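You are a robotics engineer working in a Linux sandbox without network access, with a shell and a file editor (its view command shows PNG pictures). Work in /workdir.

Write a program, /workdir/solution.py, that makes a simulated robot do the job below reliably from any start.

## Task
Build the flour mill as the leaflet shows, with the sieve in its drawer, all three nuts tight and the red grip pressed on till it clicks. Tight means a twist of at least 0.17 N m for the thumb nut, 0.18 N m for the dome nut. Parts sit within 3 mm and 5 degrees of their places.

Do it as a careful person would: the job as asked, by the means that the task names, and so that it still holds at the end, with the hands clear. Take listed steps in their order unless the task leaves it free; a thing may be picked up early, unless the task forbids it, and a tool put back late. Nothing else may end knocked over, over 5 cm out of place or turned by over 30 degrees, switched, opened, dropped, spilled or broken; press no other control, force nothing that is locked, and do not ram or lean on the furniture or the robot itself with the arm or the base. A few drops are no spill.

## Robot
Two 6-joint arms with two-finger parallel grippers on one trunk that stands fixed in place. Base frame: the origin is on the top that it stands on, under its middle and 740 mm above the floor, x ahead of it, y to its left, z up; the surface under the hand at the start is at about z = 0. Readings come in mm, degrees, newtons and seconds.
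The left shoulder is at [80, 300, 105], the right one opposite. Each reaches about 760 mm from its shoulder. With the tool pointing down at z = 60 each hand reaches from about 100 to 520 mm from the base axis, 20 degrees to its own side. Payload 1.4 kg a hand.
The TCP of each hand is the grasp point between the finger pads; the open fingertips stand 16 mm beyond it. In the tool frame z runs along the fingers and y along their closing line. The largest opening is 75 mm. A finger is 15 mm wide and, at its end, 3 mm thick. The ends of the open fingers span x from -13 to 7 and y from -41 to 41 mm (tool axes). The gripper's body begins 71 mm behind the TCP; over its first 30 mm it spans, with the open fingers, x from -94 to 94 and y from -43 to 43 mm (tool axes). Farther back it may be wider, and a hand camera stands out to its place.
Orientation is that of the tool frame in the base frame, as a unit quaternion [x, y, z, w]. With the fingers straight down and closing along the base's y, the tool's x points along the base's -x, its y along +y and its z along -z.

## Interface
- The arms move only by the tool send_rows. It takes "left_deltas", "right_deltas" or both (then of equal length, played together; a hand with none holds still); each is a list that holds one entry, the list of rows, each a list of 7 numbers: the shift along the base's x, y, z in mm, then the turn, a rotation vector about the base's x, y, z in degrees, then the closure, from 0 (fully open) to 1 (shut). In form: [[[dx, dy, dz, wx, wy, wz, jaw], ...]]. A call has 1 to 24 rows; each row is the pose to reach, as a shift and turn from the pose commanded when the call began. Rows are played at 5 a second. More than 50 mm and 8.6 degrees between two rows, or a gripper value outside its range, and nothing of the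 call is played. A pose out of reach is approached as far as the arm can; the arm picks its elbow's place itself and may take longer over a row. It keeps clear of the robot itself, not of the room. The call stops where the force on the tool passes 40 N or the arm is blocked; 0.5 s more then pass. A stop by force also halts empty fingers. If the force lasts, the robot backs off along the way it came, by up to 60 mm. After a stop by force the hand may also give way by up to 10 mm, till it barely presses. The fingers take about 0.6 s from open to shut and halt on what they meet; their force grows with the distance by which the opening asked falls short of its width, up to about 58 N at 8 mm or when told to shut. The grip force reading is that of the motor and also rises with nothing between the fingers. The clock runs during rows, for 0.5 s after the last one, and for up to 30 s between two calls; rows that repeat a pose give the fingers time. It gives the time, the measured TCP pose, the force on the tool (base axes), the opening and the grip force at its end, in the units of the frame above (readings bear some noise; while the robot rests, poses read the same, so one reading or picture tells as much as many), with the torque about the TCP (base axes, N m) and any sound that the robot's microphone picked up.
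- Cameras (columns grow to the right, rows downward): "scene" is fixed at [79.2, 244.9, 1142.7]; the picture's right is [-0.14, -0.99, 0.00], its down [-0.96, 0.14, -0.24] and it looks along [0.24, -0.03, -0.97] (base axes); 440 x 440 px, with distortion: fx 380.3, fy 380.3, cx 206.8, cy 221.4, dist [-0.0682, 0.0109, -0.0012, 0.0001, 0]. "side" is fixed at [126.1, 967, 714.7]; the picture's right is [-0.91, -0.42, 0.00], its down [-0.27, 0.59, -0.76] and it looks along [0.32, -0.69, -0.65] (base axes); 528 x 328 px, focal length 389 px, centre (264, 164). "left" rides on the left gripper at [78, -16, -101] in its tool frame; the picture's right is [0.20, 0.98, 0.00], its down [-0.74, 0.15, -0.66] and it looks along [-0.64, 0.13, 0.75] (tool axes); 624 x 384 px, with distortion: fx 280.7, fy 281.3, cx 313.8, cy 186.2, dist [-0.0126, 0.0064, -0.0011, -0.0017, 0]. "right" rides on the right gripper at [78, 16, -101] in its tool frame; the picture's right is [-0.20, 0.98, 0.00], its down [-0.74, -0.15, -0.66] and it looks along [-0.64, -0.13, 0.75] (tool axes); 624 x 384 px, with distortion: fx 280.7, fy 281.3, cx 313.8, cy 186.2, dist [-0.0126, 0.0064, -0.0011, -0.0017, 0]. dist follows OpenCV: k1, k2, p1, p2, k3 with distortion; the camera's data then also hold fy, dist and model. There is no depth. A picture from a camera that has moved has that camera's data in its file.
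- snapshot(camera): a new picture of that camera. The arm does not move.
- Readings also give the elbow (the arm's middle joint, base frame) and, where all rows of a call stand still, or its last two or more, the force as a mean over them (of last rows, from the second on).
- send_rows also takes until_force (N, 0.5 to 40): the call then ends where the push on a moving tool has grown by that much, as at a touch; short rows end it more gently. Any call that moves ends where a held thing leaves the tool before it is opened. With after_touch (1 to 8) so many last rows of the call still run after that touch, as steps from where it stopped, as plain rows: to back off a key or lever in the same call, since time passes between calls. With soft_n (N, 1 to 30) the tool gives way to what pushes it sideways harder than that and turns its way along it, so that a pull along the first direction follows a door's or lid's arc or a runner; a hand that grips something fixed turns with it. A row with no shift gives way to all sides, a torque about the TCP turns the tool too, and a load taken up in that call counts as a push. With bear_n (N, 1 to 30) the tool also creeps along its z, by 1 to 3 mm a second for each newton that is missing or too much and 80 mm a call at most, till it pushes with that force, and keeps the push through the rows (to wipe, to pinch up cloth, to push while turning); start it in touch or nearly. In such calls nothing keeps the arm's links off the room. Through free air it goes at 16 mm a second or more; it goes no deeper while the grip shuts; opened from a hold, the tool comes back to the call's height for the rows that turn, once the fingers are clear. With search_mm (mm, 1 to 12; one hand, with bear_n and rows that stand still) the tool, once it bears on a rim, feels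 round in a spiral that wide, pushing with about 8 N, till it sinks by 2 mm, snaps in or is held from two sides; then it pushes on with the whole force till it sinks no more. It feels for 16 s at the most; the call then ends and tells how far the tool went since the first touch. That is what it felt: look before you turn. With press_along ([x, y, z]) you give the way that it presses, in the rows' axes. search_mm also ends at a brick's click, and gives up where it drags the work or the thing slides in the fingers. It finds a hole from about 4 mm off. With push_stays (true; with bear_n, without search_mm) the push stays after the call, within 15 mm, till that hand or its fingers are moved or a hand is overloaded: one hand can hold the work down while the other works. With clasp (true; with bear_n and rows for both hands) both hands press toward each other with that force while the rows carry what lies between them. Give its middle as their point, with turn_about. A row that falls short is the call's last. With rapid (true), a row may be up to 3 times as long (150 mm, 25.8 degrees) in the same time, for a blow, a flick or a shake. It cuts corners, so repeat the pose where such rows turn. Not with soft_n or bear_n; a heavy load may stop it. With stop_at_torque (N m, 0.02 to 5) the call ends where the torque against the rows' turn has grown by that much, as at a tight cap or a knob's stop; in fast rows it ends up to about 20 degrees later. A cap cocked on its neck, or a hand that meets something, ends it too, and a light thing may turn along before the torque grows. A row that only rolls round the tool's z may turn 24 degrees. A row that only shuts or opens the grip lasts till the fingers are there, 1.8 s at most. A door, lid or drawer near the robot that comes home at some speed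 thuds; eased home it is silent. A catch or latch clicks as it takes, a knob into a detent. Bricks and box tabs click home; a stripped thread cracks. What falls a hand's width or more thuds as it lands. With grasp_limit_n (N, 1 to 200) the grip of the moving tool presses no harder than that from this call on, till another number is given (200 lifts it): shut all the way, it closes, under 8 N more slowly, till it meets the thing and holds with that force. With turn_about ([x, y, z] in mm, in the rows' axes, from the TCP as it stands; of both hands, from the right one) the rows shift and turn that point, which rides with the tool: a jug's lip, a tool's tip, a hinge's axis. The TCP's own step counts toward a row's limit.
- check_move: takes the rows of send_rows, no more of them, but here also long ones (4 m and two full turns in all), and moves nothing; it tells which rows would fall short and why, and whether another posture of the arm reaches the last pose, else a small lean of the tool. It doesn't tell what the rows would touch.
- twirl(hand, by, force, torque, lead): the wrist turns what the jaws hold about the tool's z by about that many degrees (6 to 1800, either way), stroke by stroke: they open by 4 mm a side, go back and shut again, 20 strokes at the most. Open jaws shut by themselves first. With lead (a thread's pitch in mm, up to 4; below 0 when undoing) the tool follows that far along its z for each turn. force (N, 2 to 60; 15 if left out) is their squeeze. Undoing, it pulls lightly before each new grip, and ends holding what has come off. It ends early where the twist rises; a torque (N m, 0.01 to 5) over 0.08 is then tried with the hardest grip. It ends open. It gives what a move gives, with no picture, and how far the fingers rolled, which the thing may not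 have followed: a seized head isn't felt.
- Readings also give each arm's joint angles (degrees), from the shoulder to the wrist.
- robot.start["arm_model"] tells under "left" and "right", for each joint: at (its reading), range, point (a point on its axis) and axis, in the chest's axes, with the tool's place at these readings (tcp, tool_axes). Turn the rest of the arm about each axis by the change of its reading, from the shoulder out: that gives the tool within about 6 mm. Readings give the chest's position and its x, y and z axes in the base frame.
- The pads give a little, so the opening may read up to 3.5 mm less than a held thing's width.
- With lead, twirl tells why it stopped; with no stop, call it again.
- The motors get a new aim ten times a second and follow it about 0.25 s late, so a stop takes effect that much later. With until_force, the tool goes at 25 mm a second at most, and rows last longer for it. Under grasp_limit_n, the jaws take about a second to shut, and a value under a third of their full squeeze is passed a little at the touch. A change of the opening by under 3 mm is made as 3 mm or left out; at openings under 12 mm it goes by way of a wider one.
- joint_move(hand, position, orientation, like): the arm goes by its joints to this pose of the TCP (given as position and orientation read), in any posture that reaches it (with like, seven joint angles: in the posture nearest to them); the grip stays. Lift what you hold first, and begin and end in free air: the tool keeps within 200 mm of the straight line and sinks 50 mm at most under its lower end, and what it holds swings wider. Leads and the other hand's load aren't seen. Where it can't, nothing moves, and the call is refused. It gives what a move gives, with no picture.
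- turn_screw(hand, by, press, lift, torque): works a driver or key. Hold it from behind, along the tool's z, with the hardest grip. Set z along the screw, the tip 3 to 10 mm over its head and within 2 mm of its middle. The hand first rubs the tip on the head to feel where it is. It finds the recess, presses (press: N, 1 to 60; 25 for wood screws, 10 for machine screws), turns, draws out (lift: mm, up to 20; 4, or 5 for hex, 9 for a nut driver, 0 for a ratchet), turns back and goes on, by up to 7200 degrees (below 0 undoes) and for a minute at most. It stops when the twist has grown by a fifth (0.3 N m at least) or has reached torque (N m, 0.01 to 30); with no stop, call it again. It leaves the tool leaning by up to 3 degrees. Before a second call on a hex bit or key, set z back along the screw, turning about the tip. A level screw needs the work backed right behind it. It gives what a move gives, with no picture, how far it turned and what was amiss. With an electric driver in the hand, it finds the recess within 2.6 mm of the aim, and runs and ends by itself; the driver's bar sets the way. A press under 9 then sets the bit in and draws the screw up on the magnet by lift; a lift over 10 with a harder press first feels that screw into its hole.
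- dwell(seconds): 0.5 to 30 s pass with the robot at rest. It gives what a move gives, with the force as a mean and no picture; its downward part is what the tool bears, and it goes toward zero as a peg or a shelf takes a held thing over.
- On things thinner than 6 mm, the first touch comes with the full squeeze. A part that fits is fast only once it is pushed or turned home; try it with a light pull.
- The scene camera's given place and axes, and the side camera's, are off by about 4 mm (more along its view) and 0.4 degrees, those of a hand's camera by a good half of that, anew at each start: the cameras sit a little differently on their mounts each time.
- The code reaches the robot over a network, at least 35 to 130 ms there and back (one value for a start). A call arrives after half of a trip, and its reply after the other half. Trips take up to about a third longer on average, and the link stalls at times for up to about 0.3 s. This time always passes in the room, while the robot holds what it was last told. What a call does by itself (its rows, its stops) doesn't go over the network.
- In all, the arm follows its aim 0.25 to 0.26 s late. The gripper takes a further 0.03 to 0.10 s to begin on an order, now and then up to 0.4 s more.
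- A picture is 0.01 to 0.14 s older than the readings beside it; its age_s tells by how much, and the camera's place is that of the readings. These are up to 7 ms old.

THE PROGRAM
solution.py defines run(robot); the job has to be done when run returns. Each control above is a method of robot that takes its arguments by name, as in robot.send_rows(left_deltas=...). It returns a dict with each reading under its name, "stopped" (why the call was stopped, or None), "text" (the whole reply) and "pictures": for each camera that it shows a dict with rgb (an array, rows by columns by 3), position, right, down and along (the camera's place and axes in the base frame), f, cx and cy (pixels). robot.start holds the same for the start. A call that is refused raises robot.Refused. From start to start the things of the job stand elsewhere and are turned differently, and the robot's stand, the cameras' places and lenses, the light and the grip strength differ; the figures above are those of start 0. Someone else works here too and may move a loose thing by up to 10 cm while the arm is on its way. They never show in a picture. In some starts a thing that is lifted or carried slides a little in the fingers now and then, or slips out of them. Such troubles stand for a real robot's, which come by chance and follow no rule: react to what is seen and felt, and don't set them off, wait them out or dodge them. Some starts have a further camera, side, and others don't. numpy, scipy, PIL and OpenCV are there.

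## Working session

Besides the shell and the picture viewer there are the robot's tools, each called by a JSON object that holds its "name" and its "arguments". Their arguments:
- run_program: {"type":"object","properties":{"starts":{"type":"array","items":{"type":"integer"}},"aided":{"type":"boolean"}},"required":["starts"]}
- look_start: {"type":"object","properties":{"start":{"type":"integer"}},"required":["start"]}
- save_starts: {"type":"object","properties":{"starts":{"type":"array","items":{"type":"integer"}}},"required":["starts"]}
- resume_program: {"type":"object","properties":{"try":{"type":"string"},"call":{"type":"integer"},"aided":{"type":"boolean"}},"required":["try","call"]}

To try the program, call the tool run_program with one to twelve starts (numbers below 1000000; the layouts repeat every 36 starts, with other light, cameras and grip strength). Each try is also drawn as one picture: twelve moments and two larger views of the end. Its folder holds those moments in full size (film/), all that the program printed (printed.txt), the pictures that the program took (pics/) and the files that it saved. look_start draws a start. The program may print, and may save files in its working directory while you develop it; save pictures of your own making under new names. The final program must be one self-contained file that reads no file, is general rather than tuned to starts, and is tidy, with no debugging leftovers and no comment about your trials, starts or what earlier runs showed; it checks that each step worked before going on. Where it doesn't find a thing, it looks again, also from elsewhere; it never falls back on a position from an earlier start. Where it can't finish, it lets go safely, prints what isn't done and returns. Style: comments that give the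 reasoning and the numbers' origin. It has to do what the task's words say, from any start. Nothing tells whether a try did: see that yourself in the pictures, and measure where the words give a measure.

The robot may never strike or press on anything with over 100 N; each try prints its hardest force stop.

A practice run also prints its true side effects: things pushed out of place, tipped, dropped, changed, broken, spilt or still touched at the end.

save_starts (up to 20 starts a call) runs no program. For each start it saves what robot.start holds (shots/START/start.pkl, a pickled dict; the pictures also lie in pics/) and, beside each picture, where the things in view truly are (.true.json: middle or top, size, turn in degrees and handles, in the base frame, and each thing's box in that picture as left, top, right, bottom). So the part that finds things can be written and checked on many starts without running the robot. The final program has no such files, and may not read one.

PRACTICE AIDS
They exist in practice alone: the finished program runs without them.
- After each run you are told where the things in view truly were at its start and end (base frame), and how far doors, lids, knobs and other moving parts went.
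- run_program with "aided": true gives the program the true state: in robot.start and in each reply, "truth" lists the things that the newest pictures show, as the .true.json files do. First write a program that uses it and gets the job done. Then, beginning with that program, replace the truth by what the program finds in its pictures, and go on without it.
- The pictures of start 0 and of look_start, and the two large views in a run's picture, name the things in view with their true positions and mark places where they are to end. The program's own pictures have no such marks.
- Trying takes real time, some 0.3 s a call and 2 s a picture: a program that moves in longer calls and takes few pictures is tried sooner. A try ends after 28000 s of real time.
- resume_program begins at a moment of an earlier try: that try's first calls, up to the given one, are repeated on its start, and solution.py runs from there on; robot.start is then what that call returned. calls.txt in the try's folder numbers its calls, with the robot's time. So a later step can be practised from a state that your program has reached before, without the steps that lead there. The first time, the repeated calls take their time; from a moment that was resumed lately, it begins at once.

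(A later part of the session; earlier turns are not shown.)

{"name": "run_program", "arguments": {"starts": [25,26,32,33,34,35,20,3,15], "aided": true}}

```text
start 25: the program ran to its end; ended at 1602 s after 1010 calls; force stops 0; side effects: none; picture: runs/051_start25/film.png
truly, at the start (base frame, mm): mill case middle [431.0, 51.0, 85.0], turned -93.0 degrees; flour drawer middle [263.0, 228.0, 24.0], turned -80.0 degrees; flour sieve middle [431.0, 212.0, 10.0], turned 101.0 degrees; mill shaft middle [476.0, -137.0, 72.0], turned -91.0 degrees; grinding cone middle [215.0, -219.0, 13.0], turned -1.0 degrees; grinding ring middle [361.0, -230.0, 14.0], turned -24.0 degrees; mill hopper middle [511.0, -268.0, 23.0], turned 120.0 degrees; pillar middle [364.0, -134.0, 41.0], turned -91.0 degrees; pillar middle [420.0, -135.0, 41.0], turned -91.0 degrees; bridge bar middle [254.0, 352.0, 5.0], turned 16.0 degrees; bearing bush middle [327.0, -301.0, 9.0], turned -82.0 degrees; copper spacer middle [199.0, -3.0, 5.0], turned -48.0 degrees; crank middle [434.0, 368.0, 12.0], turned 4.0 degrees; thumb nut middle [238.0, 80.0, 6.0], turned -135.0 degrees; thumb nut middle [263.0, -186.0, 6.0], turned 89.0 degrees; dome nut middle [291.0, -125.0, 12.0], turned -90.0 degrees
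truly, at the end (base frame, mm): mill case middle [401.0, 75.0, 85.0], turned -169.0 degrees; flour drawer middle [397.0, 95.0, 36.0], turned -169.0 degrees; flour sieve middle [399.0, 84.0, 46.0], turned 11.0 degrees; mill shaft middle [400.0, 75.0, 133.0], turned 115.0 degrees; grinding cone middle [400.0, 75.0, 100.0], turned -128.0 degrees; grinding ring middle [401.0, 75.0, 88.0], turned -73.0 degrees; mill hopper middle [401.0, 75.0, 117.0], turned 147.0 degrees; pillar middle [346.0, 64.0, 110.0], turned -64.0 degrees; pillar middle [456.0, 86.0, 110.0], turned -109.0 degrees; bridge bar middle [400.0, 75.0, 151.0], turned 11.0 degrees; bearing bush middle [400.0, 75.0, 156.0], turned -4.0 degrees; copper spacer middle [399.0, 75.0, 172.0], turned 173.0 degrees; crank middle [358.0, 65.0, 188.0], turned -167.0 degrees; thumb nut middle [346.0, 64.0, 162.0], turned -157.0 degrees; thumb nut middle [456.0, 86.0, 162.0], turned 88.0 degrees; dome nut middle [398.0, 75.0, 200.0], turned 89.0 degrees
Trying again: the hopper has shifted too far in the fingers.
Trying again: the bridge does not go on.

start 26: the program ran to its end; ended at 1416 s after 879 calls; force stops 0; side effects: none; picture: runs/051_start26/film.png
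truly, at the start (base frame, mm): mill case middle [397.0, 329.0, 85.0], turned -92.0 degrees; flour drawer middle [162.0, 494.0, 24.0], turned 153.0 degrees; flour sieve middle [423.0, 493.0, 10.0], turned 166.0 degrees; mill shaft middle [464.0, 202.0, 72.0], turned -79.0 degrees; grinding cone middle [98.0, 150.0, 13.0], turned 30.0 degrees; grinding ring middle [338.0, 87.0, 14.0], turned -98.0 degrees; mill hopper middle [460.0, 44.0, 23.0], turned -148.0 degrees; pillar middle [354.0, 182.0, 41.0], turned -79.0 degrees; pillar middle [409.0, 192.0, 41.0], turned -79.0 degrees; bridge bar middle [266.0, 655.0, 5.0], turned -153.0 degrees; bearing bush middle [187.0, 278.0, 9.0], turned 35.0 degrees; copper spacer middle [240.0, 303.0, 5.0], turned -161.0 degrees; crank middle [459.0, 641.0, 12.0], turned 20.0 degrees; thumb nut middle [194.0, 200.0, 6.0], turned 54.0 degrees; thumb nut middle [307.0, 473.0, 6.0], turned 168.0 degrees; dome nut middle [196.0, 361.0, 12.0], turned -10.0 degrees
truly, at the end (base frame, mm): mill case middle [368.0, 333.0, 85.0], turned -129.0 degrees; flour drawer middle [353.0, 346.0, 36.0], turned -129.0 degrees; flour sieve middle [362.0, 340.0, 46.0], turned 51.0 degrees; mill shaft middle [367.0, 332.0, 133.0], turned 153.0 degrees; grinding cone middle [368.0, 333.0, 100.0], turned 32.0 degrees; grinding ring middle [369.0, 333.0, 88.0], turned -107.0 degrees; mill hopper middle [369.0, 333.0, 117.0], turned -99.0 degrees; pillar middle [333.0, 289.0, 110.0], turned -39.0 degrees; pillar middle [403.0, 376.0, 110.0], turned -66.0 degrees; bridge bar middle [368.0, 333.0, 151.0], turned -129.0 degrees; bearing bush middle [367.0, 332.0, 156.0], turned 66.0 degrees; copper spacer middle [366.0, 332.0, 172.0], turned 56.0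 degrees; crank middle [340.0, 299.0, 188.0], turned -130.0 degrees; thumb nut middle [403.0, 376.0, 162.0], turned 38.0 degrees; thumb nut middle [333.0, 289.0, 162.0], turned 86.0 degrees; dome nut middle [366.0, 332.0, 200.0], turned 50.0 degrees
Trying again: the fingers met something over the cone.
Trying again: the crank is not where it was.

start 32: the program ran to its end; ended at 2713 s after 1927 calls; force stops 0; side effects: none; picture: runs/051_start32/film.png
truly, at the start (base frame, mm): mill case middle [434.0, 469.0, 85.0], turned 2.0 degrees; flour drawer middle [147.0, 531.0, 24.0], turned 70.0 degrees; flour sieve middle [424.0, 638.0, 10.0], turned -79.0 degrees; mill shaft middle [458.0, 271.0, 72.0], turned -84.0 degrees; grinding cone middle [150.0, 313.0, 13.0], turned 163.0 degrees; grinding ring middle [266.0, 391.0, 14.0], turned -149.0 degrees; mill hopper middle [428.0, 133.0, 23.0], turned 27.0 degrees; pillar middle [347.0, 259.0, 41.0], turned -84.0 degrees; pillar middle [403.0, 265.0, 41.0], turned -84.0 degrees; bridge bar middle [177.0, 688.0, 5.0], turned 163.0 degrees; bearing bush middle [174.0, 250.0, 9.0], turned -135.0 degrees; copper spacer middle [177.0, 105.0, 5.0], turned 7.0 degrees; crank middle [311.0, 604.0, 12.0], turned -93.0 degrees; thumb nut middle [206.0, 318.0, 6.0], turned 66.0 degrees; thumb nut middle [129.0, 417.0, 6.0], turned -149.0 degrees; dome nut middle [262.0, 300.0, 12.0], turned 40.0 degrees
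truly, at the end (base frame, mm): mill case middle [339.0, 405.0, 85.0], turned -124.0 degrees; flour drawer middle [322.0, 417.0, 36.0], turned -124.0 degrees; flour sieve middle [331.0, 410.0, 46.0], turned 56.0 degrees; mill shaft middle [339.0, 404.0, 133.0], turned 40.0 degrees; grinding cone middle [339.0, 404.0, 100.0], turned 38.0 degrees; grinding ring middle [339.0, 404.0, 88.0], turned -140.0 degrees; mill hopper middle [338.0, 405.0, 117.0], turned 67.0 degrees; pillar middle [308.0, 358.0, 110.0], turned -34.0 degrees; pillar middle [370.0, 451.0, 110.0], turned -35.0 degrees; bridge bar middle [339.0, 404.0, 151.0], turned 56.0 degrees; bearing bush middle [339.0, 404.0, 156.0], turned -139.0 degrees; copper spacer middle [338.0, 403.0, 172.0], turned 169.0 degrees; crank middle [316.0, 368.0, 188.0], turned -123.0 degrees; thumb nut middle [307.0, 358.0, 162.0], turned -41.0 degrees; thumb nut middle [370.0, 451.0, 162.0], turned 62.0 degrees; dome nut middle [338.0, 403.0, 200.0], turned 86.0 degrees
Trying again: the hopper is not where it was.
Trying again: the thumb nut does not get tight.
Trying again: the thumb nut is not where it was.
Trying again: the spacer is not where it was.

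start 33: the program ran to its end; ended at 1593 s after 956 calls; force stops 0; side effects: none; picture: runs/051_start33/film.png
truly, at the start (base frame, mm): mill case middle [393.0, 54.0, 85.0], turned 98.0 degrees; flour drawer middle [220.0, 200.0, 24.0], turned 2.0 degrees; flour sieve middle [445.0, 216.0, 10.0], turned -106.0 degrees; mill shaft middle [468.0, -82.0, 72.0], turned -83.0 degrees; grinding cone middle [232.0, -261.0, 13.0], turned 91.0 degrees; grinding ring middle [218.0, -100.0, 14.0], turned -92.0 degrees; mill hopper middle [386.0, -263.0, 23.0], turned 150.0 degrees; pillar middle [357.0, -96.0, 41.0], turned -83.0 degrees; pillar middle [413.0, -89.0, 41.0], turned -83.0 degrees; bridge bar middle [302.0, 353.0, 5.0], turned 140.0 degrees; bearing bush middle [185.0, 39.0, 9.0], turned 60.0 degrees; copper spacer middle [313.0, -158.0, 5.0], turned -104.0 degrees; crank middle [333.0, 215.0, 12.0], turned -70.0 degrees; thumb nut middle [415.0, -167.0, 6.0], turned -52.0 degrees; thumb nut middle [158.0, -121.0, 6.0], turned 169.0 degrees; dome nut middle [246.0, 64.0, 12.0], turned 146.0 degrees
truly, at the end (base frame, mm): mill case middle [386.0, 52.0, 85.0], turned 176.0 degrees; flour drawer middle [388.0, 73.0, 36.0], turned 176.0 degrees; flour sieve middle [387.0, 61.0, 46.0], turned -4.0 degrees; mill shaft middle [385.0, 53.0, 133.0], turned 86.0 degrees; grinding cone middle [386.0, 53.0, 100.0], turned -170.0 degrees; grinding ring middle [386.0, 52.0, 88.0], turned -65.0 degrees; mill hopper middle [386.0, 52.0, 117.0], turned 144.0 degrees; pillar middle [331.0, 56.0, 110.0], turned -33.0 degrees; pillar middle [442.0, 48.0, 110.0], turned -125.0 degrees; bridge bar middle [386.0, 52.0, 151.0], turned 176.0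 degrees; bearing bush middle [385.0, 53.0, 156.0], turned 41.0 degrees; copper spacer middle [385.0, 54.0, 172.0], turned 76.0 degrees; crank middle [343.0, 55.0, 188.0], turned 177.0 degrees; thumb nut middle [330.0, 56.0, 162.0], turned -58.0 degrees; thumb nut middle [442.0, 48.0, 162.0], turned 179.0 degrees; dome nut middle [384.0, 53.0, 200.0], turned -127.0 degrees
Trying again: the cone is not where it was.

start 34: the program ran to its end; ended at 1559 s after 965 calls; force stops 0; side effects: none; picture: runs/051_start34/film.png
truly, at the start (base frame, mm): mill case middle [415.0, 39.0, 85.0], turned 76.0 degrees; flour drawer middle [175.0, 192.0, 24.0], turned -1.0 degrees; flour sieve middle [384.0, 196.0, 10.0], turned -93.0 degrees; mill shaft middle [483.0, -121.0, 72.0], turned -95.0 degrees; grinding cone middle [252.0, -200.0, 13.0], turned -23.0 degrees; grinding ring middle [164.0, -127.0, 14.0], turned 90.0 degrees; mill hopper middle [462.0, -285.0, 23.0], turned -91.0 degrees; pillar middle [371.0, -110.0, 41.0], turned -95.0 degrees; pillar middle [427.0, -116.0, 41.0], turned -95.0 degrees; bridge bar middle [239.0, 317.0, 5.0], turned 2.0 degrees; bearing bush middle [281.0, 62.0, 9.0], turned -157.0 degrees; copper spacer middle [418.0, -205.0, 5.0], turned -125.0 degrees; crank middle [525.0, 306.0, 12.0], turned -5.0 degrees; thumb nut middle [591.0, -243.0, 6.0], turned 40.0 degrees; thumb nut middle [210.0, -41.0, 6.0], turned 152.0 degrees; dome nut middle [336.0, -210.0, 12.0], turned 131.0 degrees
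truly, at the end (base frame, mm): mill case middle [410.0, 89.0, 85.0], turned -173.0 degrees; flour drawer middle [408.0, 109.0, 36.0], turned -173.0 degrees; flour sieve middle [410.0, 98.0, 46.0], turned 7.0 degrees; mill shaft middle [409.0, 88.0, 133.0], turned -102.0 degrees; grinding cone middle [410.0, 89.0, 100.0], turned -26.0 degrees; grinding ring middle [411.0, 88.0, 88.0], turned 96.0 degrees; mill hopper middle [411.0, 89.0, 117.0], turned -15.0 degrees; pillar middle [355.0, 82.0, 110.0], turned -52.0 degrees; pillar middle [466.0, 96.0, 110.0], turned -109.0 degrees; bridge bar middle [410.0, 89.0, 151.0], turned 7.0 degrees; bearing bush middle [410.0, 88.0, 156.0], turned -128.0 degrees; copper spacer middle [409.0, 88.0, 172.0], turned -122.0 degrees; crank middle [368.0, 81.0, 188.0], turned -170.0 degrees; thumb nut middle [465.0, 96.0, 162.0], turned 122.0 degrees; thumb nut middle [354.0, 82.0, 162.0], turned 159.0 degrees; dome nut middle [409.0, 88.0, 200.0], turned 66.0 degrees
Trying again: the hopper is not where it was.
Trying again: the fingers met something over the bridge.

start 35: the program ran to its end; ended at 1412 s after 877 calls; force stops 0; side effects: packed lunch leaflet was pushed out of place; picture: runs/051_start35/film.png
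truly, at the start (base frame, mm): mill case middle [346.0, 290.0, 85.0], turned -94.0 degrees; flour drawer middle [159.0, 463.0, 24.0], turned -110.0 degrees; flour sieve middle [327.0, 453.0, 10.0], turned -99.0 degrees; mill shaft middle [349.0, 120.0, 72.0], turned -88.0 degrees; grinding cone middle [277.0, -54.0, 13.0], turned 92.0 degrees; grinding ring middle [31.0, 95.0, 14.0], turned 179.0 degrees; mill hopper middle [368.0, -3.0, 23.0], turned -111.0 degrees; pillar middle [237.0, 116.0, 41.0], turned -88.0 degrees; pillar middle [293.0, 118.0, 41.0], turned -88.0 degrees; bridge bar middle [248.0, 615.0, 5.0], turned -22.0 degrees; bearing bush middle [125.0, 108.0, 9.0], turned -43.0 degrees; copper spacer middle [187.0, 205.0, 5.0], turned -64.0 degrees; crank middle [438.0, 576.0, 12.0], turned 42.0 degrees; thumb nut middle [199.0, 338.0, 6.0], turned 177.0 degrees; thumb nut middle [88.0, 181.0, 6.0], turned 135.0 degrees; dome nut middle [188.0, 52.0, 12.0], turned 50.0 degrees
truly, at the end (base frame, mm): mill case middle [368.0, 288.0, 85.0], turned -136.0 degrees; flour drawer middle [355.0, 304.0, 36.0], turned -136.0 degrees; flour sieve middle [363.0, 296.0, 46.0], turned -136.0 degrees; mill shaft middle [367.0, 288.0, 133.0], turned 39.0 degrees; grinding cone middle [368.0, 288.0, 100.0], turned -169.0 degrees; grinding ring middle [369.0, 289.0, 88.0], turned -168.0 degrees; mill hopper middle [369.0, 289.0, 117.0], turned -66.0 degrees; pillar middle [327.0, 250.0, 110.0], turned -52.0 degrees; pillar middle [409.0, 327.0, 110.0], turned -53.0 degrees; bridge bar middle [368.0, 288.0, 151.0], turned 44.0 degrees; bearing bush middle [367.0, 288.0, 156.0], turned 59.0 degrees; copper spacer middle [366.0, 288.0, 172.0], turned 13.0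 degrees; crank middle [337.0, 258.0, 188.0], turned -135.0 degrees; thumb nut middle [409.0, 327.0, 162.0], turned 61.0 degrees; thumb nut middle [328.0, 250.0, 162.0], turned -120.0 degrees; dome nut middle [366.0, 288.0, 200.0], turned 140.0 degrees
Trying again: the fingers met something over the thumb nut.

start 20: the program ran to its end; ended at 1523 s after 939 calls; force stops 0; side effects: packed lunch leaflet was pushed out of place; picture: runs/051_start20/film.png
truly, at the start (base frame, mm): mill case middle [405.0, 347.0, 85.0], turned -103.0 degrees; flour drawer middle [196.0, 438.0, 24.0], turned 111.0 degrees; flour sieve middle [459.0, 549.0, 10.0], turned -89.0 degrees; mill shaft middle [457.0, 210.0, 72.0], turned -91.0 degrees; grinding cone middle [251.0, 140.0, 13.0], turned 167.0 degrees; grinding ring middle [247.0, 257.0, 14.0], turned -61.0 degrees; mill hopper middle [426.0, 66.0, 23.0], turned -99.0 degrees; pillar middle [345.0, 212.0, 41.0], turned -91.0 degrees; pillar middle [401.0, 211.0, 41.0], turned -91.0 degrees; bridge bar middle [176.0, 608.0, 5.0], turned -36.0 degrees; bearing bush middle [336.0, 511.0, 9.0], turned 74.0 degrees; copper spacer middle [598.0, 66.0, 5.0], turned -167.0 degrees; crank middle [620.0, 624.0, 12.0], turned 128.0 degrees; thumb nut middle [112.0, 197.0, 6.0], turned 77.0 degrees; thumb nut middle [319.0, 85.0, 6.0], turned 107.0 degrees; dome nut middle [237.0, 54.0, 12.0], turned 67.0 degrees
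truly, at the end (base frame, mm): mill case middle [354.0, 357.0, 85.0], turned -124.0 degrees; flour drawer middle [337.0, 369.0, 36.0], turned -124.0 degrees; flour sieve middle [346.0, 363.0, 46.0], turned 56.0 degrees; mill shaft middle [353.0, 356.0, 133.0], turned 67.0 degrees; grinding cone middle [354.0, 356.0, 100.0], turned -17.0 degrees; grinding ring middle [353.0, 357.0, 88.0], turned -140.0 degrees; mill hopper middle [354.0, 357.0, 117.0], turned -43.0 degrees; pillar middle [322.0, 310.0, 110.0], turned -64.0 degrees; pillar middle [386.0, 403.0, 110.0], turned -34.0 degrees; bridge bar middle [354.0, 357.0, 151.0], turned -124.0 degrees; bearing bush middle [353.0, 356.0, 156.0], turned 71.0 degrees; copper spacer middle [353.0, 356.0, 172.0], turned -7.0 degrees; crank middle [331.0, 320.0, 188.0], turned -122.0 degrees; thumb nut middle [385.0, 403.0, 162.0], turned 73.0 degrees; thumb nut middle [322.0, 311.0, 162.0], turned 125.0 degrees; dome nut middle [352.0, 355.0, 200.0], turned -140.0 degrees
Trying again: the left arm was stopped on its way: left hand out of reach, approached as far as the arm can.
Trying again: the bridge does not go on.
Trying again: the bridge does not go on.
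Trying again: the fingers met something over the thumb nut.

start 3: the program ran to its end; ended at 1327 s after 707 calls; force stops 0; side effects: none; picture: runs/051_start3/film.png
truly, at the start (base frame, mm): mill case middle [390.0, 73.0, 85.0], turned -93.0 degrees; flour drawer middle [217.0, 225.0, 24.0], turned 98.0 degrees; flour sieve middle [416.0, 240.0, 10.0], turned 166.0 degrees; mill shaft middle [447.0, -56.0, 72.0], turned -92.0 degrees; grinding cone middle [451.0, -261.0, 13.0], turned 145.0 degrees; grinding ring middle [246.0, -44.0, 14.0], turned -176.0 degrees; mill hopper middle [462.0, -148.0, 23.0], turned -92.0 degrees; pillar middle [335.0, -52.0, 41.0], turned -92.0 degrees; pillar middle [391.0, -54.0, 41.0], turned -92.0 degrees; bridge bar middle [349.0, 363.0, 5.0], turned 155.0 degrees; bearing bush middle [147.0, 38.0, 9.0], turned 139.0 degrees; copper spacer middle [368.0, -171.0, 5.0], turned 21.0 degrees; crank middle [598.0, 385.0, 12.0], turned -180.0 degrees; thumb nut middle [309.0, -139.0, 6.0], turned -102.0 degrees; thumb nut middle [497.0, 65.0, 6.0], turned -1.0 degrees; dome nut middle [230.0, 48.0, 12.0], turned 121.0 degrees
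truly, at the end (base frame, mm): mill case middle [392.0, 104.0, 85.0], turned -75.0 degrees; flour drawer middle [372.0, 98.0, 36.0], turned -75.0 degrees; flour sieve middle [383.0, 101.0, 46.0], turned 105.0 degrees; mill shaft middle [392.0, 104.0, 132.0], turned -88.0 degrees; grinding cone middle [392.0, 104.0, 100.0], turned -153.0 degrees; grinding ring middle [392.0, 103.0, 88.0], turned -86.0 degrees; mill hopper middle [393.0, 103.0, 117.0], turned -45.0 degrees; pillar middle [407.0, 50.0, 110.0], turned -69.0 degrees; pillar middle [377.0, 158.0, 110.0], turned -104.0 degrees; bridge bar middle [392.0, 104.0, 151.0], turned 105.0 degrees; bearing bush middle [147.0, 38.0, 9.0], turned 139.0 degrees; copper spacer middle [377.0, 159.0, 160.0], turned 54.0 degrees; crank middle [598.0, 385.0, 12.0], turned -180.0 degrees; thumb nut middle [407.0, 50.0, 162.0], turned -117.0 degrees; thumb nut middle [497.0, 65.0, 6.0], turned -1.0 degrees; dome nut middle [394.0, 255.0, 12.0], turned 167.0 degrees
Trying again: the thumb nut is not where it was.
Trying again: the thumb nut seems to lie where neither hand gets at it.
Trying again: the thumb nut seems to lie where neither hand gets at it.
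Trying again: the thumb nut seems to lie where neither hand gets at it.
Trying again: the thumb nut has fallen off.
Trying again: the thumb nut seems to lie where neither hand gets at it.
Trying again: the thumb nut seems to lie where neither hand gets at it.
Trying again: the thumb nut seems to lie where neither hand gets at it.

start 15: the program ran to its end; ended at 999 s after 554 calls; force stops 0; side effects: none; picture: runs/051_start15/film.png
truly, at the start (base frame, mm): mill case middle [338.0, 54.0, 85.0], turned 64.0 degrees; flour drawer middle [260.0, 240.0, 24.0], turned -88.0 degrees; flour sieve middle [460.0, 215.0, 10.0], turned -90.0 degrees; mill shaft middle [475.0, -136.0, 72.0], turned -100.0 degrees; grinding cone middle [164.0, -26.0, 13.0], turned 163.0 degrees; grinding ring middle [243.0, -136.0, 14.0], turned 80.0 degrees; mill hopper middle [477.0, -278.0, 23.0], turned -16.0 degrees; pillar middle [364.0, -117.0, 41.0], turned -100.0 degrees; pillar middle [420.0, -126.0, 41.0], turned -100.0 degrees; bridge bar middle [313.0, 349.0, 5.0], turned -14.0 degrees; bearing bush middle [180.0, 79.0, 9.0], turned -1.0 degrees; copper spacer middle [158.0, 132.0, 5.0], turned 164.0 degrees; crank middle [473.0, 295.0, 12.0], turned -7.0 degrees; thumb nut middle [165.0, -185.0, 6.0], turned -167.0 degrees; thumb nut middle [141.0, -281.0, 6.0], turned 106.0 degrees; dome nut middle [572.0, -290.0, 12.0], turned 84.0 degrees
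truly, at the end (base frame, mm): mill case middle [317.0, 55.0, 85.0], turned 169.0 degrees; flour drawer middle [322.0, 76.0, 36.0], turned 168.0 degrees; flour sieve middle [319.0, 65.0, 46.0], turned 168.0 degrees; mill shaft middle [317.0, 55.0, 132.0], turned -100.0 degrees; grinding cone middle [318.0, 55.0, 100.0], turned 151.0 degrees; grinding ring middle [318.0, 55.0, 88.0], turned 53.0 degrees; mill hopper middle [318.0, 55.0, 117.0], turned 35.0 degrees; pillar middle [263.0, 66.0, 110.0], turned -86.0 degrees; pillar middle [373.0, 44.0, 110.0], turned -100.0 degrees; bridge bar middle [317.0, 55.0, 151.0], turned -11.0 degrees; bearing bush middle [180.0, 79.0, 9.0], turned -1.0 degrees; copper spacer middle [158.0, 132.0, 5.0], turned 164.0 degrees; crank middle [473.0, 295.0, 12.0], turned -7.0 degrees; thumb nut middle [262.0, 66.0, 162.0], turned -170.0 degrees; thumb nut middle [141.0, -281.0, 6.0], turned 106.0 degrees; dome nut middle [572.0, -290.0, 12.0], turned 84.0 degrees
Trying again: the case is not where it was.
Trying again: the thumb nut seems to lie where neither hand gets at it.
Trying again: the thumb nut seems to lie where neither hand gets at it.
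Trying again: the left arm was stopped on its way: left hand out of reach, approached as far as the arm can.
Trying again: the left arm was stopped on its way: left hand out of reach, approached as far as the arm can.
Trying again: the left arm was stopped on its way: left hand out of reach, approached as far as the arm can.
Trying again: the left arm was stopped on its way: left hand out of reach, approached as far as the arm can.
Trying again: the left arm was stopped on its way: left hand out of reach, approached as far as the arm can.
Trying again: the left arm was stopped on its way: left hand out of reach, approached as far as the arm can.
```

```bash
cd /workdir; for s in 25 26 32 33 34 35 20 3 15; do echo "#### $s"; grep -E "TROUBLE|^    in|GAVE|CRASH|BUILT|leant" runs/051_start$s/log.txt | cut -c1-260; done
```

```text
#### 25
  * TROUBLE the hopper has shifted too far in the fingers
    in fit_part bring | truth: 
  * TROUBLE the bridge does not go on
    in fit_part bring lower | truth: 
BUILT
#### 26
  * TROUBLE the fingers met something over the cone
    in fit_part bring fetch pick take_hold reach_for | truth: 
  * TROUBLE the crank is not where it was
    in fit_crank fit_part bring fetch pick take_hold reach_for | truth: crank at [369.0, 607.0, 12.0] y20.0 t0
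BUILT
#### 32
  * TROUBLE the hopper is not where it was
    in fit_part bring fetch pick take_hold reach_for | truth: hopper at [470.0, 101.0, 23.0] y26.0 t0
  * TROUBLE the thumb nut does not get tight
    in tighten_thumb_nut screw_down | truth: 
  * TROUBLE the thumb nut is not where it was
    in fit_part bring fetch pick take_hold reach_for | truth: thumb nut rel(57,-0,156) y82 t0; thumb nut at [129.0, 417.0, 6.0] y-149.0 t0
  * TROUBLE the spacer is not where it was
    in fit_part bring fetch pick take_hold reach_for | truth: spacer at [177.0, 105.0, 5.0] y7.0 t0
BUILT
#### 33
  * TROUBLE the cone is not where it was
    in fit_part bring fetch pick take_hold reach_for | truth: cone at [280.0, -230.0, 13.0] y78.0 t0
BUILT
#### 34
  * TROUBLE the hopper is not where it was
    in fit_part bring fetch pick take_hold reach_for | truth: hopper at [531.0, -278.0, 23.0] y-86.0 t0
  * TROUBLE the fingers met something over the bridge
    in fit_part bring fetch relay pick take_hold reach_for | truth: 
BUILT
#### 35
  * TROUBLE the fingers met something over the thumb nut
    in fit_part bring fetch relay pick take_hold reach_for | truth: 
BUILT
#### 20
  * TROUBLE the left arm was stopped on its way: left hand out of reach, approached as far as the arm can
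    in fit_part bring fetch pick take_hold reach_for travel go | truth: 
  * TROUBLE the bridge does not go on
    in fit_part bring lower | truth: 
  * TROUBLE the bridge does not go on
    in fit_part bring lower | truth: 
  * TROUBLE the fingers met something over the thumb nut
    in fit_part bring fetch relay pick take_hold reach_for | truth: 
BUILT
#### 3
115 t=222.6 r3.3 l 24 d [ -71.2  -77.2   59.7    5.1   -3.2 -116.4] j1.00  got [-72.6 -79.2  61.4] [   4.    -3.  -115.9] z 138.2 w 12.0 56.8 F [ 0.9 -0.8 -2. ] M [-0.09, 0.05, 0.09] ['the left upper arm leant on something, up to 4 N'] 
  * TROUBLE the thumb nut is not where it was
    in fit_part bring fetch pick take_hold reach_for | truth: thumb nut rel(56,1,156) y-42 t0; thumb nut at [497.0, 65.0, 6.0] y-1.0 t0
  * TROUBLE the thumb nut seems to lie where neither hand gets at it
    in fit_part bring fetch relay | truth: thumb nut rel(56,1,156) y-42 t0; thumb nut at [497.0, 65.0, 6.0] y-1.0 t0
  * TROUBLE the thumb nut seems to lie where neither hand gets at it
    in fit_part bring fetch roll_over relay | truth: thumb nut rel(56,1,156) y-42 t0; thumb nut at [497.0, 65.0, 6.0] y-1.0 t0
  * TROUBLE the thumb nut seems to lie where neither hand gets at it
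    in fit_part bring fetch roll_over relay | truth: thumb nut rel(56,1,156) y-42 t0; thumb nut at [497.0, 65.0, 6.0] y-1.0 t0
  * TROUBLE the thumb nut has fallen off
    in fit_part let_go | truth: 
  * TROUBLE the thumb nut seems to lie where neither hand gets at it
    in fit_part bring fetch roll_over relay | truth: thumb nut rel(56,1,156) y-42 t0; thumb nut at [497.0, 65.0, 6.0] y-1.0 t0
  * TROUBLE the thumb nut seems to lie where neither hand gets at it
    in fit_part bring fetch relay | truth: thumb nut rel(56,1,156) y-42 t0; thumb nut at [497.0, 65.0, 6.0] y-1.0 t0
  * TROUBLE the thumb nut seems to lie where neither hand gets at it
    in fit_part bring fetch roll_over relay | truth: thumb nut rel(56,1,156) y-42 t0; thumb nut at [497.0, 65.0, 6.0] y-1.0 t0
GAVE UP the thumb nut seems to lie where neither hand gets at it in insist fit_part bring fetch roll_over relay
#### 15
  * TROUBLE the case is not where it was
    in fit_drawer make_site shift_case | truth: case at [324.0, 58.0, 85.0] y147.0 t0
  * TROUBLE the thumb nut seems to lie where neither hand gets at it
    in fit_part bring fetch relay | truth: thumb nut rel(56,-0,156) y21 t0; thumb nut at [141.0, -281.0, 6.0] y106.0 t0
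  * TROUBLE the thumb nut seems to lie where neither hand gets at it
    in fit_part bring fetch relay | truth: thumb nut rel(56,-0,156) y21 t0; thumb nut at [141.0, -281.0, 6.0] y106.0 t0
  * TROUBLE the left arm was stopped on its way: left hand out of reach, approached as far as the arm can
    in fit_part bring fetch relay pick take_hold reach_for travel go | truth: 
  * TROUBLE the left arm was stopped on its way: left hand out of reach, approached as far as the arm can
    in fit_part bring fetch relay pick take_hold reach_for travel go | truth: 
  * TROUBLE the left arm was stopped on its way: left hand out of reach, approached as far as the arm can
    in fit_part bring fetch relay pick take_hold reach_for travel go | truth: 
  * TROUBLE the left arm was stopped on its way: left hand out of reach, approached as far as the arm can
    in fit_part bring fetch relay pick take_hold reach_for travel go | truth: 
  * TROUBLE the left arm was stopped on its way: left hand out of reach, approached as far as the arm can
    in fit_part bring fetch relay pick take_hold reach_for travel go | truth: 
  * TROUBLE the left arm was stopped on its way: left hand out of reach, approached as far as the arm can
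    in fit_part bring fetch relay pick take_hold reach_for travel go | truth: 
GAVE UP the left arm was stopped on its way: left hand out of reach, approached as far as the arm can in insist fit_part bring fetch relay pick take_hold reach_for travel go
```

```bash
cd /workdir; python3 dev/short.py runs/051_start35/log.txt | grep -n "TROUBLE" ; python3 dev/short.py runs/051_start35/log.txt | awk '/=== 12 /,/=== 13 /' | cut -c1-220 | head -70
```

```text
488: * TROUBLE the fingers met something over the thumb nut
=== 12 the thumb nut
 * way thumb nut 2.1 left 30 [(0.7)]
492 l1 d 0,0,0 got 0.2,0,0.7 z205 w40.3 F-1,0,-1  
493 l17 d -126,85,-127 r37/36 got -125,86,-127 z78 w40.3 F1,0,0  
494 L crank n139 e.78 f.62 s2 d1.9 | thumb nut n99 e.80 f.63 s0 d0.5
495 l5 d 0.3,0.7,-38 got -0.4,-0.1,-36 z42 w40.3 F0,1,1 until_force:14 
496 L crank n138 e.75 f.60 s1 d1.1 | thumb nut n113 e.80 f.59 s1 d0.3
497 l3 d -0.2,-0.4,-19 got 0.5,0.2,-19 z23 w40.3 F0,1,0 until_force:14 
498 L crank n118 e.70 f.58 s0 d0.4 | thumb nut n120 e.79 f.61 s0 d0.1
499 l2 d 0.1,-0.7,-4.9 got -0.3,-0.9,-6.5 z16 w40.3 F1,0,1  
500 l2 d 0.3,0.1,1.7 got -0.7,0,0.3 z17 w40.3 F1,1,-1  
501 l2 d 1,0.1,1.4 got 1.3,0.2,1.7 z18 w40.3 F-1,1,0  
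502 l1 d 0,0,0 got -0.3,-0.1,-0.1 z18 w23.6c F-1,0,0  
503 L thumb nut n105 e.76 f.55 s1 d0.2
504 l3 d -1.6,0.5,30 got -2.7,0.9,29 z47 w23.6c F1,-1,-2  
505 L thumb nut n104 e.84 f.54 s0 d0.1
506 l24 d 213,-4.6,181 r93/93 got 214,-5.1,180 z227 w23.6c F2,0,3  
507 l5 d -3.3,0.3,-23 got -2.7,0.2,-22 z205 w23.6c F1,1,0  
508 L case n26 e.68 s1 d1.4 | bridge n202 e.77 f.54 s7 d2.1 | thumb nut n103 e.84 f.77 s0 d0.1
509 l2 d 0,-0.4,-6.3 got -0.5,0.1,-7.7 z197 w23.6c F1,1,0  
510 l2 d 1,-0.4,-3.2 got 1,0.2,-3.4 z194 w23.6c F3,0,2  
511 L bridge n258 e.78 f.53 s4 d1.8 | thumb nut n103 e.83 f.75 s0 d0.3
512 l2 d 0,-0.4,-2.8 got 0.2,-0.5,-1.4 z192 w23.6c F1,0,1  
 * aligned [-0.2 -0.2 3.5 0.3 -0.2 0.2]
513 l11 d 0,0,-14 got -1.1,-0.7,-11 z181 w23.6c F1,0,1  
 * sank to [-1.2 -0.9 -8 0.3 -0.6 0.1]
514 l2 d 0,0,-2.9 got 0.1,-0.1,-0.1 z181 w23.6c F0,1,4  
515 L bridge n284 e.75 f.47 s5 d2.2 | thumb nut n103 e.80 f.69 s4 d0.8
 * end [-1.1 -0.3 0.8 0.4 0.3 0.4]
516 l2 d -1.9,0.6,4.1 got -0.2,0.1,0.2 z181 w23.6c F2,1,2  
517 l1 d 0,0,0 got 0.1,0.3,-0.1 z181 w31.6 F-1,0,0  
518 l2 d -0.4,0.1,9.5 got -0.9,-0.3,8.6 z190 w31.6 F-1,0,-2  
519 L bridge n246 e.73 f.51 s2 d1.3 | thumb nut n118 e.76 f.73 s1 d0.6
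520 l3 d -0.9,-0.3,24 got -1.3,-0.3,25 z215 w31.6 F-2,0,-1  
 * seated True [0 -0 0.3 0 0.8 -0]
--- done the thumb nut t=835 cpu 8 | case at [368.0, 288.0, 85.0] y-137.0 t0; thumb nut rel(-56,0,162) y-137 t0; thumb nut rel(56,1,156) y16 t0
== checkpoint 13 call 520 real 886s 352 MB
=== 13 tightening the thumb nut
```

View /workdir/runs/051_start35/film.png

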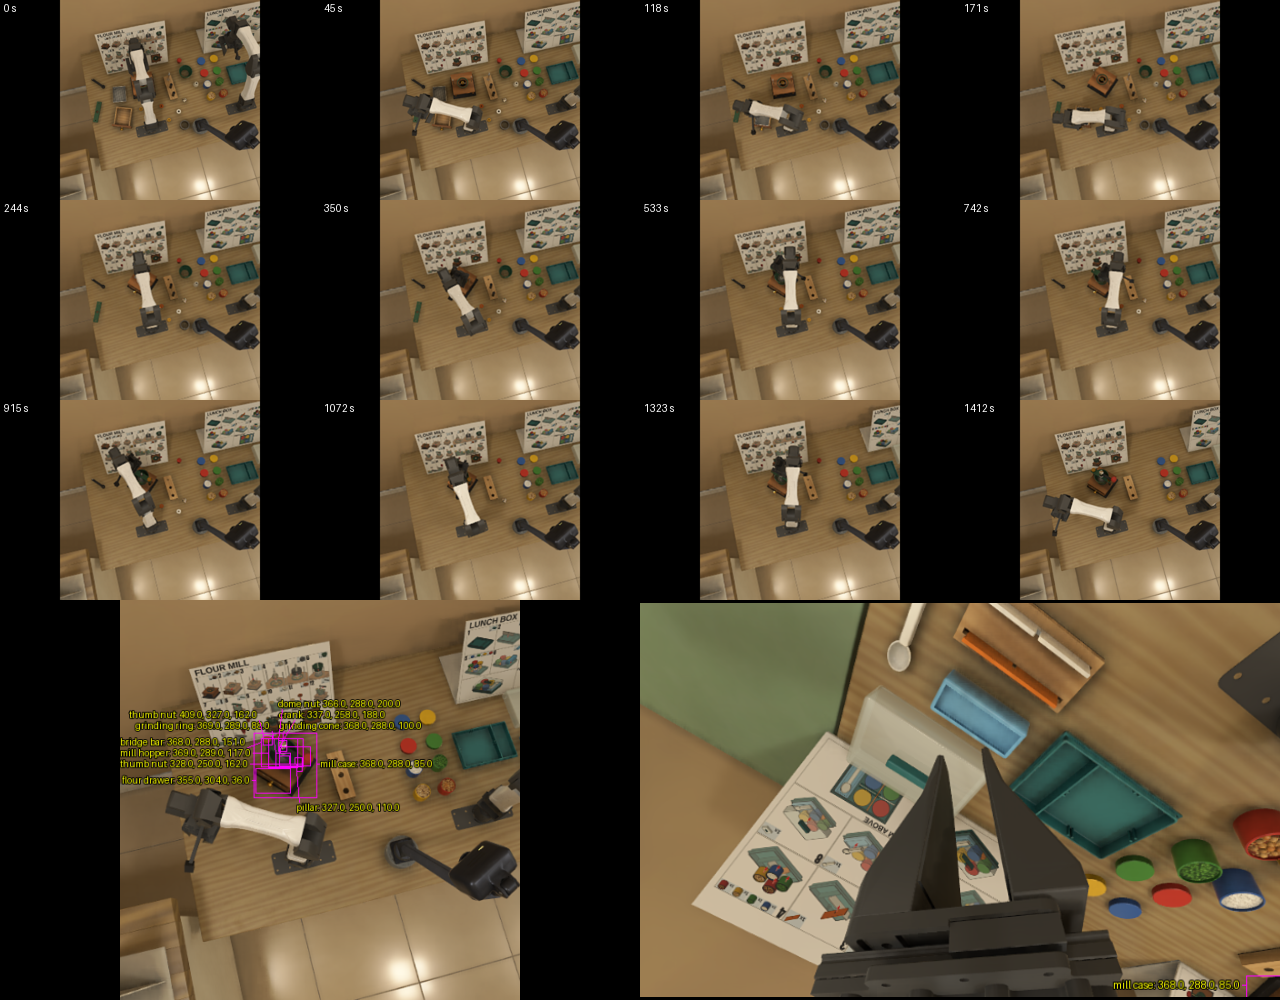

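```bash
cd /workdir; python3 dev/short.py runs/051_start35/log.txt | sed -n '470,505p' | cut -c1-200; echo ......; grep -nE "^[0-9]+ t=[0-9.]+ r[0-9.]+ r " runs/051_start35/log.txt | cut -c1-250 | tail -30
```

```text
366 l1 d 0,0,0 got -0.1,0.5,0 z162 w37.1 F0,0,0  
367 l2 d -0.1,0.5,10 got -0.8,-0.1,9.2 z171 w37.1 F-1,0,-1  
368 L case n116 e.69 f.79 s2 d0.5 | bridge n326 e.79 f.68 s0 d0.1 | hopper n319 e.75 f.64 s2 d0.3
369 l5 d -0.5,0.1,54 got 0.5,-0.6,54 z225 w37.1 F-3,2,-4  
 * seated True [0 -0.1 -0.2 -0.3 -0.1 0.4]
--- done the bridge t=554 cpu 6 | case at [369.0, 288.0, 85.0] y-136.0 t0; bridge rel(1,1,146) y-180 t0
== checkpoint 10 call 369 real 644s 352 MB
=== 10 the thumb nut
 * way thumb nut inf left None [(0.2)]
 * spot thumb nut right [210 -20] 60 3.8 lean 0
370 l21 d -209,287,13 r85/85 got -209,288,12 z237 w37.1 F0,-1,-1  
371 r1 d 0,0,0 got 0,-0.1,0 z238 w40.0 F0,0,0  
372 r24 d 76,593,62 r68/68 got 77,590,61 z300 w40.0 F0,-2,-1  
373 r15 d -148,146,-215 r19/19 got -148,149,-210 z89 w40.0 F0,-1,0  
374 L thumb nut n95 e.81 f.65 s1 d2.2 | spacer n85 e.86 f.76 s0 d1.2 | thumb nut n59 e.83 f.59 s0 d0.4
375 r5 d -2.3,1.5,-38 got -1,0.6,-39 z50 w40.0 F1,1,1 until_force:14 
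376 L thumb nut n112 e.81 f.65 s0 d0.2 | spacer n95 e.88 f.77 s0 d0.6
377 r3 d -0.4,0.4,-19 got -1.2,1.4,-9.8 z40 w40.0 F0,-1,0 until_force:14 ["right hand out of reach, approached as far as the arm can: row 2 (row 2: the arm would meet the robot's body; short by 9.0 mm
 * TROUBLE the fingers met something over the thumb nut
 in fit_part bring fetch relay pick take_hold reach_for | truth:
378 r2 d 0,0,0 got 0,0,0.1 z41 w40.0 F0,-1,0  
379 r1 d 0,0,0 got 0,0,-0.1 z40 w52.0 F0,-1,0  
380 r5 d 0.8,-1,45 got -0.1,-2.4,36 z76 w52.0 F1,0,0  
 * way thumb nut inf left None [(0.2)]
 * spot thumb nut left [350 460] 90 4.9 lean 0
381 r24 d 218,-571,244 r69/69 got 220,-572,249 z326 w52.0 F2,2,4  
382 r16 d -145,-169,-91 r34/34 got -147,-167,-91 z235 w52.0 F0,1,1  
383 l1 d 0,0,0 got 0.1,-0.2,-0.4 z238 w40.0 F-1,-1,-1  
384 l24 d -72,-396,-156 r42/42 got -72,-397,-155 z83 w40.0 F0,0,1  
385 l2 d 0,0.4,-1.7 got 0.2,0.4,-1.2 z82 w40.0 F0,0,0  
386 L rack n184 e.63 f.37 s4 d2.4 | bush n91 e.86 f.73 s4 d1.2 | thumb nut n90 e.71 f.67 s0 d0.4
387 l5 d 0,0.2,-38 got -0.4,0.6,-38 z44 w40.0 F-1,0,1 until_force:14 
388 L rack n189 e.69 f.30 s3 d1.6 | thumb nut n106 e.71 f.66 s3 d0.8
389 l3 d 0.2,-0.2,-19 got -0.2,1,-19 z25 w40.0 F0,0,2 until_force:14 
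390 L rack n128 e.84 f.25 s3 d0.8 | thumb nut n120 e.71 f.72 s1 d0.4
391 l2 d 0.3,0.2,-3.6 got 0.4,-0.6,-3.5 z22 w40.0 F0,0,0  
......
5:5 t=16.2 r1.0 r 17 d [ 17.5  26.2   7.5   9.2  16.  -77.5] j0.00  got [15.2 27.   6.7] [  9.   16.1 -76.9] z 231.9 w 75.0 0.1 F [0.1 0.3 1.1] M [-0.03, 0.02, 0.03]  
6:7 t=19.8 r1.1 r 13 d [ 120.1 -253.2   -6.8  -19.    -9.9   32.6] j0.00  got [ 121.1 -253.9   -7.4] [-18.7  -9.7  32. ] z 224.5 w 75.0 0.1 F [-1.3  0.5 -0.8] M [0.01, -0.02, -0.01]  
7:9 t=23.6 r1.0 r 14 d [-132.1 -252.3   12.7  -16.7    9.6   17.9] j0.00  got [-131.8 -250.7   13.1] [-16.7   9.4  17.9] z 237.6 w 75.0 0.0 F [-0.7  1.9 -0.5] M [0.03, 0.01, -0.02]  
481:371 t=564.1 r0.5 r 1 d [0. 0. 0. 0. 0. 0.] j0.47  got [ 0.  -0.1  0. ] [0. 0. 0.] z 238.3 w 40.0 0.1 F [-0.2 -0.1  0.1] M [0.01, -0.02, -0.01]  
482:372 t=570.0 r1.3 r 24 d [ 76.5 592.7  62.5  38.7 -10.7  55.1] j0.47  got [ 76.9 589.6  61.2] [ 38.3 -11.   55.5] z 299.5 w 40.0 0.2 F [-0.3 -1.9 -0.9] M [-0.03, 0.02, 0.07]  
483:373 t=573.5 r0.8 r 15 d [-148.4  145.9 -215.3   -6.7   10.    14.2] j0.47  got [-148.2  149.4 -210.1] [-6.  10.3 14.2] z 89.4 w 40.0 0.2 F [-0.2 -1.1  0.5] M [-0.02, 0.0, -0.03]  
485:375 t=576.1 r0.6 r 5 d [ -2.3   1.5 -38.1   0.    0.1   0.1] j0.47 {'until_force': 14} got [ -1.    0.6 -39.1] [-0.1  0.1  0. ] z 50.3 w 40.0 0.0 F [1.  0.7 1. ] M [-0.04, 0.0, -0.03]  
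487:377 t=577.6 r0.4 r 3 d [ -0.4   0.4 -19.   -0.   -0.    0. ] j0.47 {'until_force': 14} got [-1.2  1.4 -9.8] [-0.2 -0.   0. ] z 40.5 w 40.0 0.1 F [-0.1 -0.8  0. ] M [0.01, 0.0, 0.03] ["right hand out of reach, approached as far as the arm can: row
490:378 t=578.6 r0.3 r 2 d [0. 0. 0. 0. 0. 0.] j0.47  got [0.  0.  0.1] [0.1 0.1 0.1] z 40.6 w 40.0 0.1 F [ 0.3 -0.8  0.4] M [-0.01, 0.01, -0.02]  
491:379 t=579.5 r0.3 r 1 d [0. 0. 0. 0. 0. 0.] j0.31  got [ 0.   0.  -0.1] [-0.1 -0.1 -0.1] z 40.5 w 52.0 0.0 F [-0.  -0.9  0.2] M [0.04, 0.0, 0.0]  
492:380 t=581.1 r0.4 r 5 d [ 0.8 -1.  45.1 -0.   0.  -0. ] j0.31  got [-0.1 -2.4 36. ] [-0.9  0.2  0.1] z 76.5 w 52.0 0.1 F [ 0.9 -0.1 -0.4] M [0.04, 0.02, 0.02]  
495:381 t=599.6 r4.0 r 24 d [ 217.5 -571.1  243.7  -24.9  -36.9  -53.3] j0.31  got [ 219.7 -571.6  249.2] [-24.3 -37.5 -53.1] z 325.7 w 52.0 0.1 F [2.1 1.6 3.8] M [-0.01, -0.08, -0.07]  
496:382 t=603.4 r1.1 r 16 d [-144.8 -169.1  -91.3    4.3   26.7  -20.4] j0.31  got [-147.4 -167.4  -90.9] [  4.3  27.  -20.5] z 234.8 w 52.0 0.1 F [-0.1  1.1  0.8] M [-0.05, 0.0, -0.04]  
947:707 t=1132.0 r0.3 r 1 d [0. 0. 0. 0. 0. 0.] j0.68  got [-0.1 -0.1  0. ] [0. 0. 0.] z 235.0 w 24.0 0.1 F [-0.1  0.3  0. ] M [0.01, 0.03, 0.0]  
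948:708 t=1138.0 r1.6 r 24 d [432.1 389.9  72.9  38.3 -48.8  20.7] j0.68  got [430.3 388.7  76.7] [ 38.2 -49.2  20.8] z 311.7 w 24.0 0.1 F [-3.5 -1.  -1. ] M [-0.06, 0.06, 0.03]  
949:709 t=1142.2 r1.3 r 18 d [-147.7  411.9  -60.2   29.9   15.8   36.1] j0.68  got [-144.7  413.6  -70.6] [29.7 16.8 36. ] z 241.1 w 24.0 0.0 F [-5.1 -4.4 -2.4] M [0.04, -0.02, 0.0]  
951:711 t=1144.8 r0.9 r 5 d [  0.5  -0.1 -38.6  -5.4   3.3  -0.5] j0.68 {'until_force': 14} got [ -0.4  -0.5 -28.5] [-4.9  2.6 -0.4] z 212.6 w 24.0 0.0 F [-2.  -2.  -0.9] M [0.02, -0.02, -0.01]  
953:713 t=1146.5 r0.4 r 3 d [ -0.3   0.2 -12.6  -0.   -0.    0.1] j0.68 {'until_force': 14} got [ -0.4  -0.1 -22.2] [-0.8  0.9  0.1] z 190.4 w 24.0 0.0 F [2.7 1.6 0.5] M [-0.02, 0.02, 0.0]  
955:715 t=1147.9 r0.4 r 2 d [ 0.8  4.   2.1  1.  -0.9  0.3] j0.68  got [1.5 3.1 7.4] [ 1.4 -1.6  0.3] z 197.8 w 24.0 0.0 F [1.4 0.7 1.5] M [0.03, -0.01, 0.01]  
956:716 t=1148.9 r0.3 r 2 d [-0.2  0.8 -6.4 -0.   0.   0. ] j0.68  got [ 0.3  0.6 -5.1] [0. 0. 0.] z 192.7 w 24.0 0.0 F [0.6 0.9 0.6] M [-0.02, 0.0, 0.02]  
957:717 t=1149.8 r0.9 r 1 d [0. 0. 0. 0. 0. 0.] j1.00  got [-1.8  0.9  0.2] [0.  0.3 0.2] z 192.9 w 7.0 56.9 F [1.1 0.4 0.1] M [-0.02, 0.01, 0.06]  
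958:718 t=1151.2 r1.9 r 4 d [ 0.  0. -6.  0.  0.  0.] j1.00  got [ 0.7  0.8 -0.8] [ 0.6 -0.6 -0. ] z 192.1 w 6.8 57.3 F [0.6 1.3 1.8] M [-0.05, 0.06, 0.03]  
1002:746 t=1228.7 r3.0 r 6 d [-5.1  0.6 12.  -0.  -9.1  1. ] j1.00  got [-3.4  1.   9.4] [-0.1 -8.1  0.7] z 202.7 w 6.8 57.4 F [2.9 2.6 0.5] M [0.07, 0.11, 0.01]  
1003:747 t=1229.6 r1.5 r 2 d [ 0.2  0.1 -1.7 -0.   0.   0. ] j1.00  got [ 0.4  0.5 -0.4] [ 0.2 -0.2  0. ] z 202.3 w 6.8 57.3 F [2.5 1.1 2.2] M [0.04, 0.12, 0.02]  
1004:748 t=1231.0 r1.8 r 3 d [-3.5  1.9  0.   0.   0.   0. ] j1.00  got [-1.7 -0.2  0.3] [ 0.  -0.1 -0.4] z 202.6 w 6.8 56.6 F [2.2 2.5 1.7] M [0.02, 0.14, 0.03]  
1083:802 t=1304.7 r1.9 r 3 d [ 3.7 -1.6  5.5  0.9 -0.4 -0.8] j1.00  got [ 1.9 -1.1 -0.5] [ 0.1  0.3 -0.3] z 204.3 w 6.8 56.8 F [-1.8 -1.8 -2. ] M [0.08, -0.1, 0.04]  
1084:803 t=1305.7 r1.0 r 1 d [0. 0. 0. 0. 0. 0.] j0.75  got [0.8 0.3 1.1] [ 0.3 -0.3 -0.1] z 205.4 w 18.9 0.0 F [ 0.4  0.8 -0.2] M [0.02, 0.03, 0.01]  
1085:804 t=1307.0 r0.4 r 4 d [ 2.7 -1.6 35.5  0.5  0.  -0.4] j0.75  got [ 0.5 -1.9 43.2] [ 0.9 -0.6 -0.3] z 248.6 w 18.9 0.2 F [-2.8 -2.9 -1.1] M [0.05, -0.03, 0.0]  
1089:807 t=1314.1 r1.8 r 24 d [ -41.5 -757.1   -1.   -66.6    6.7  -45.9] j0.75  got [ -35.4 -755.4   -4.2] [-66.6   6.7 -46.3] z 244.5 w 18.9 0.1 F [ 2.7 -1.2  2.4] M [0.03, -0.01, -0.03]  
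1090:808 t=1317.5 r1.0 r 14 d [-241.6  -49.1   -1.4   -2.4   23.3   -8.6] j0.75  got [-242.7  -51.9   -2.3] [-2.5 23.  -8.7] z 242.2 w 18.9 0.0 F [ 1.1 -0.5  0.5] M [0.03, -0.04, 0.0]  
```

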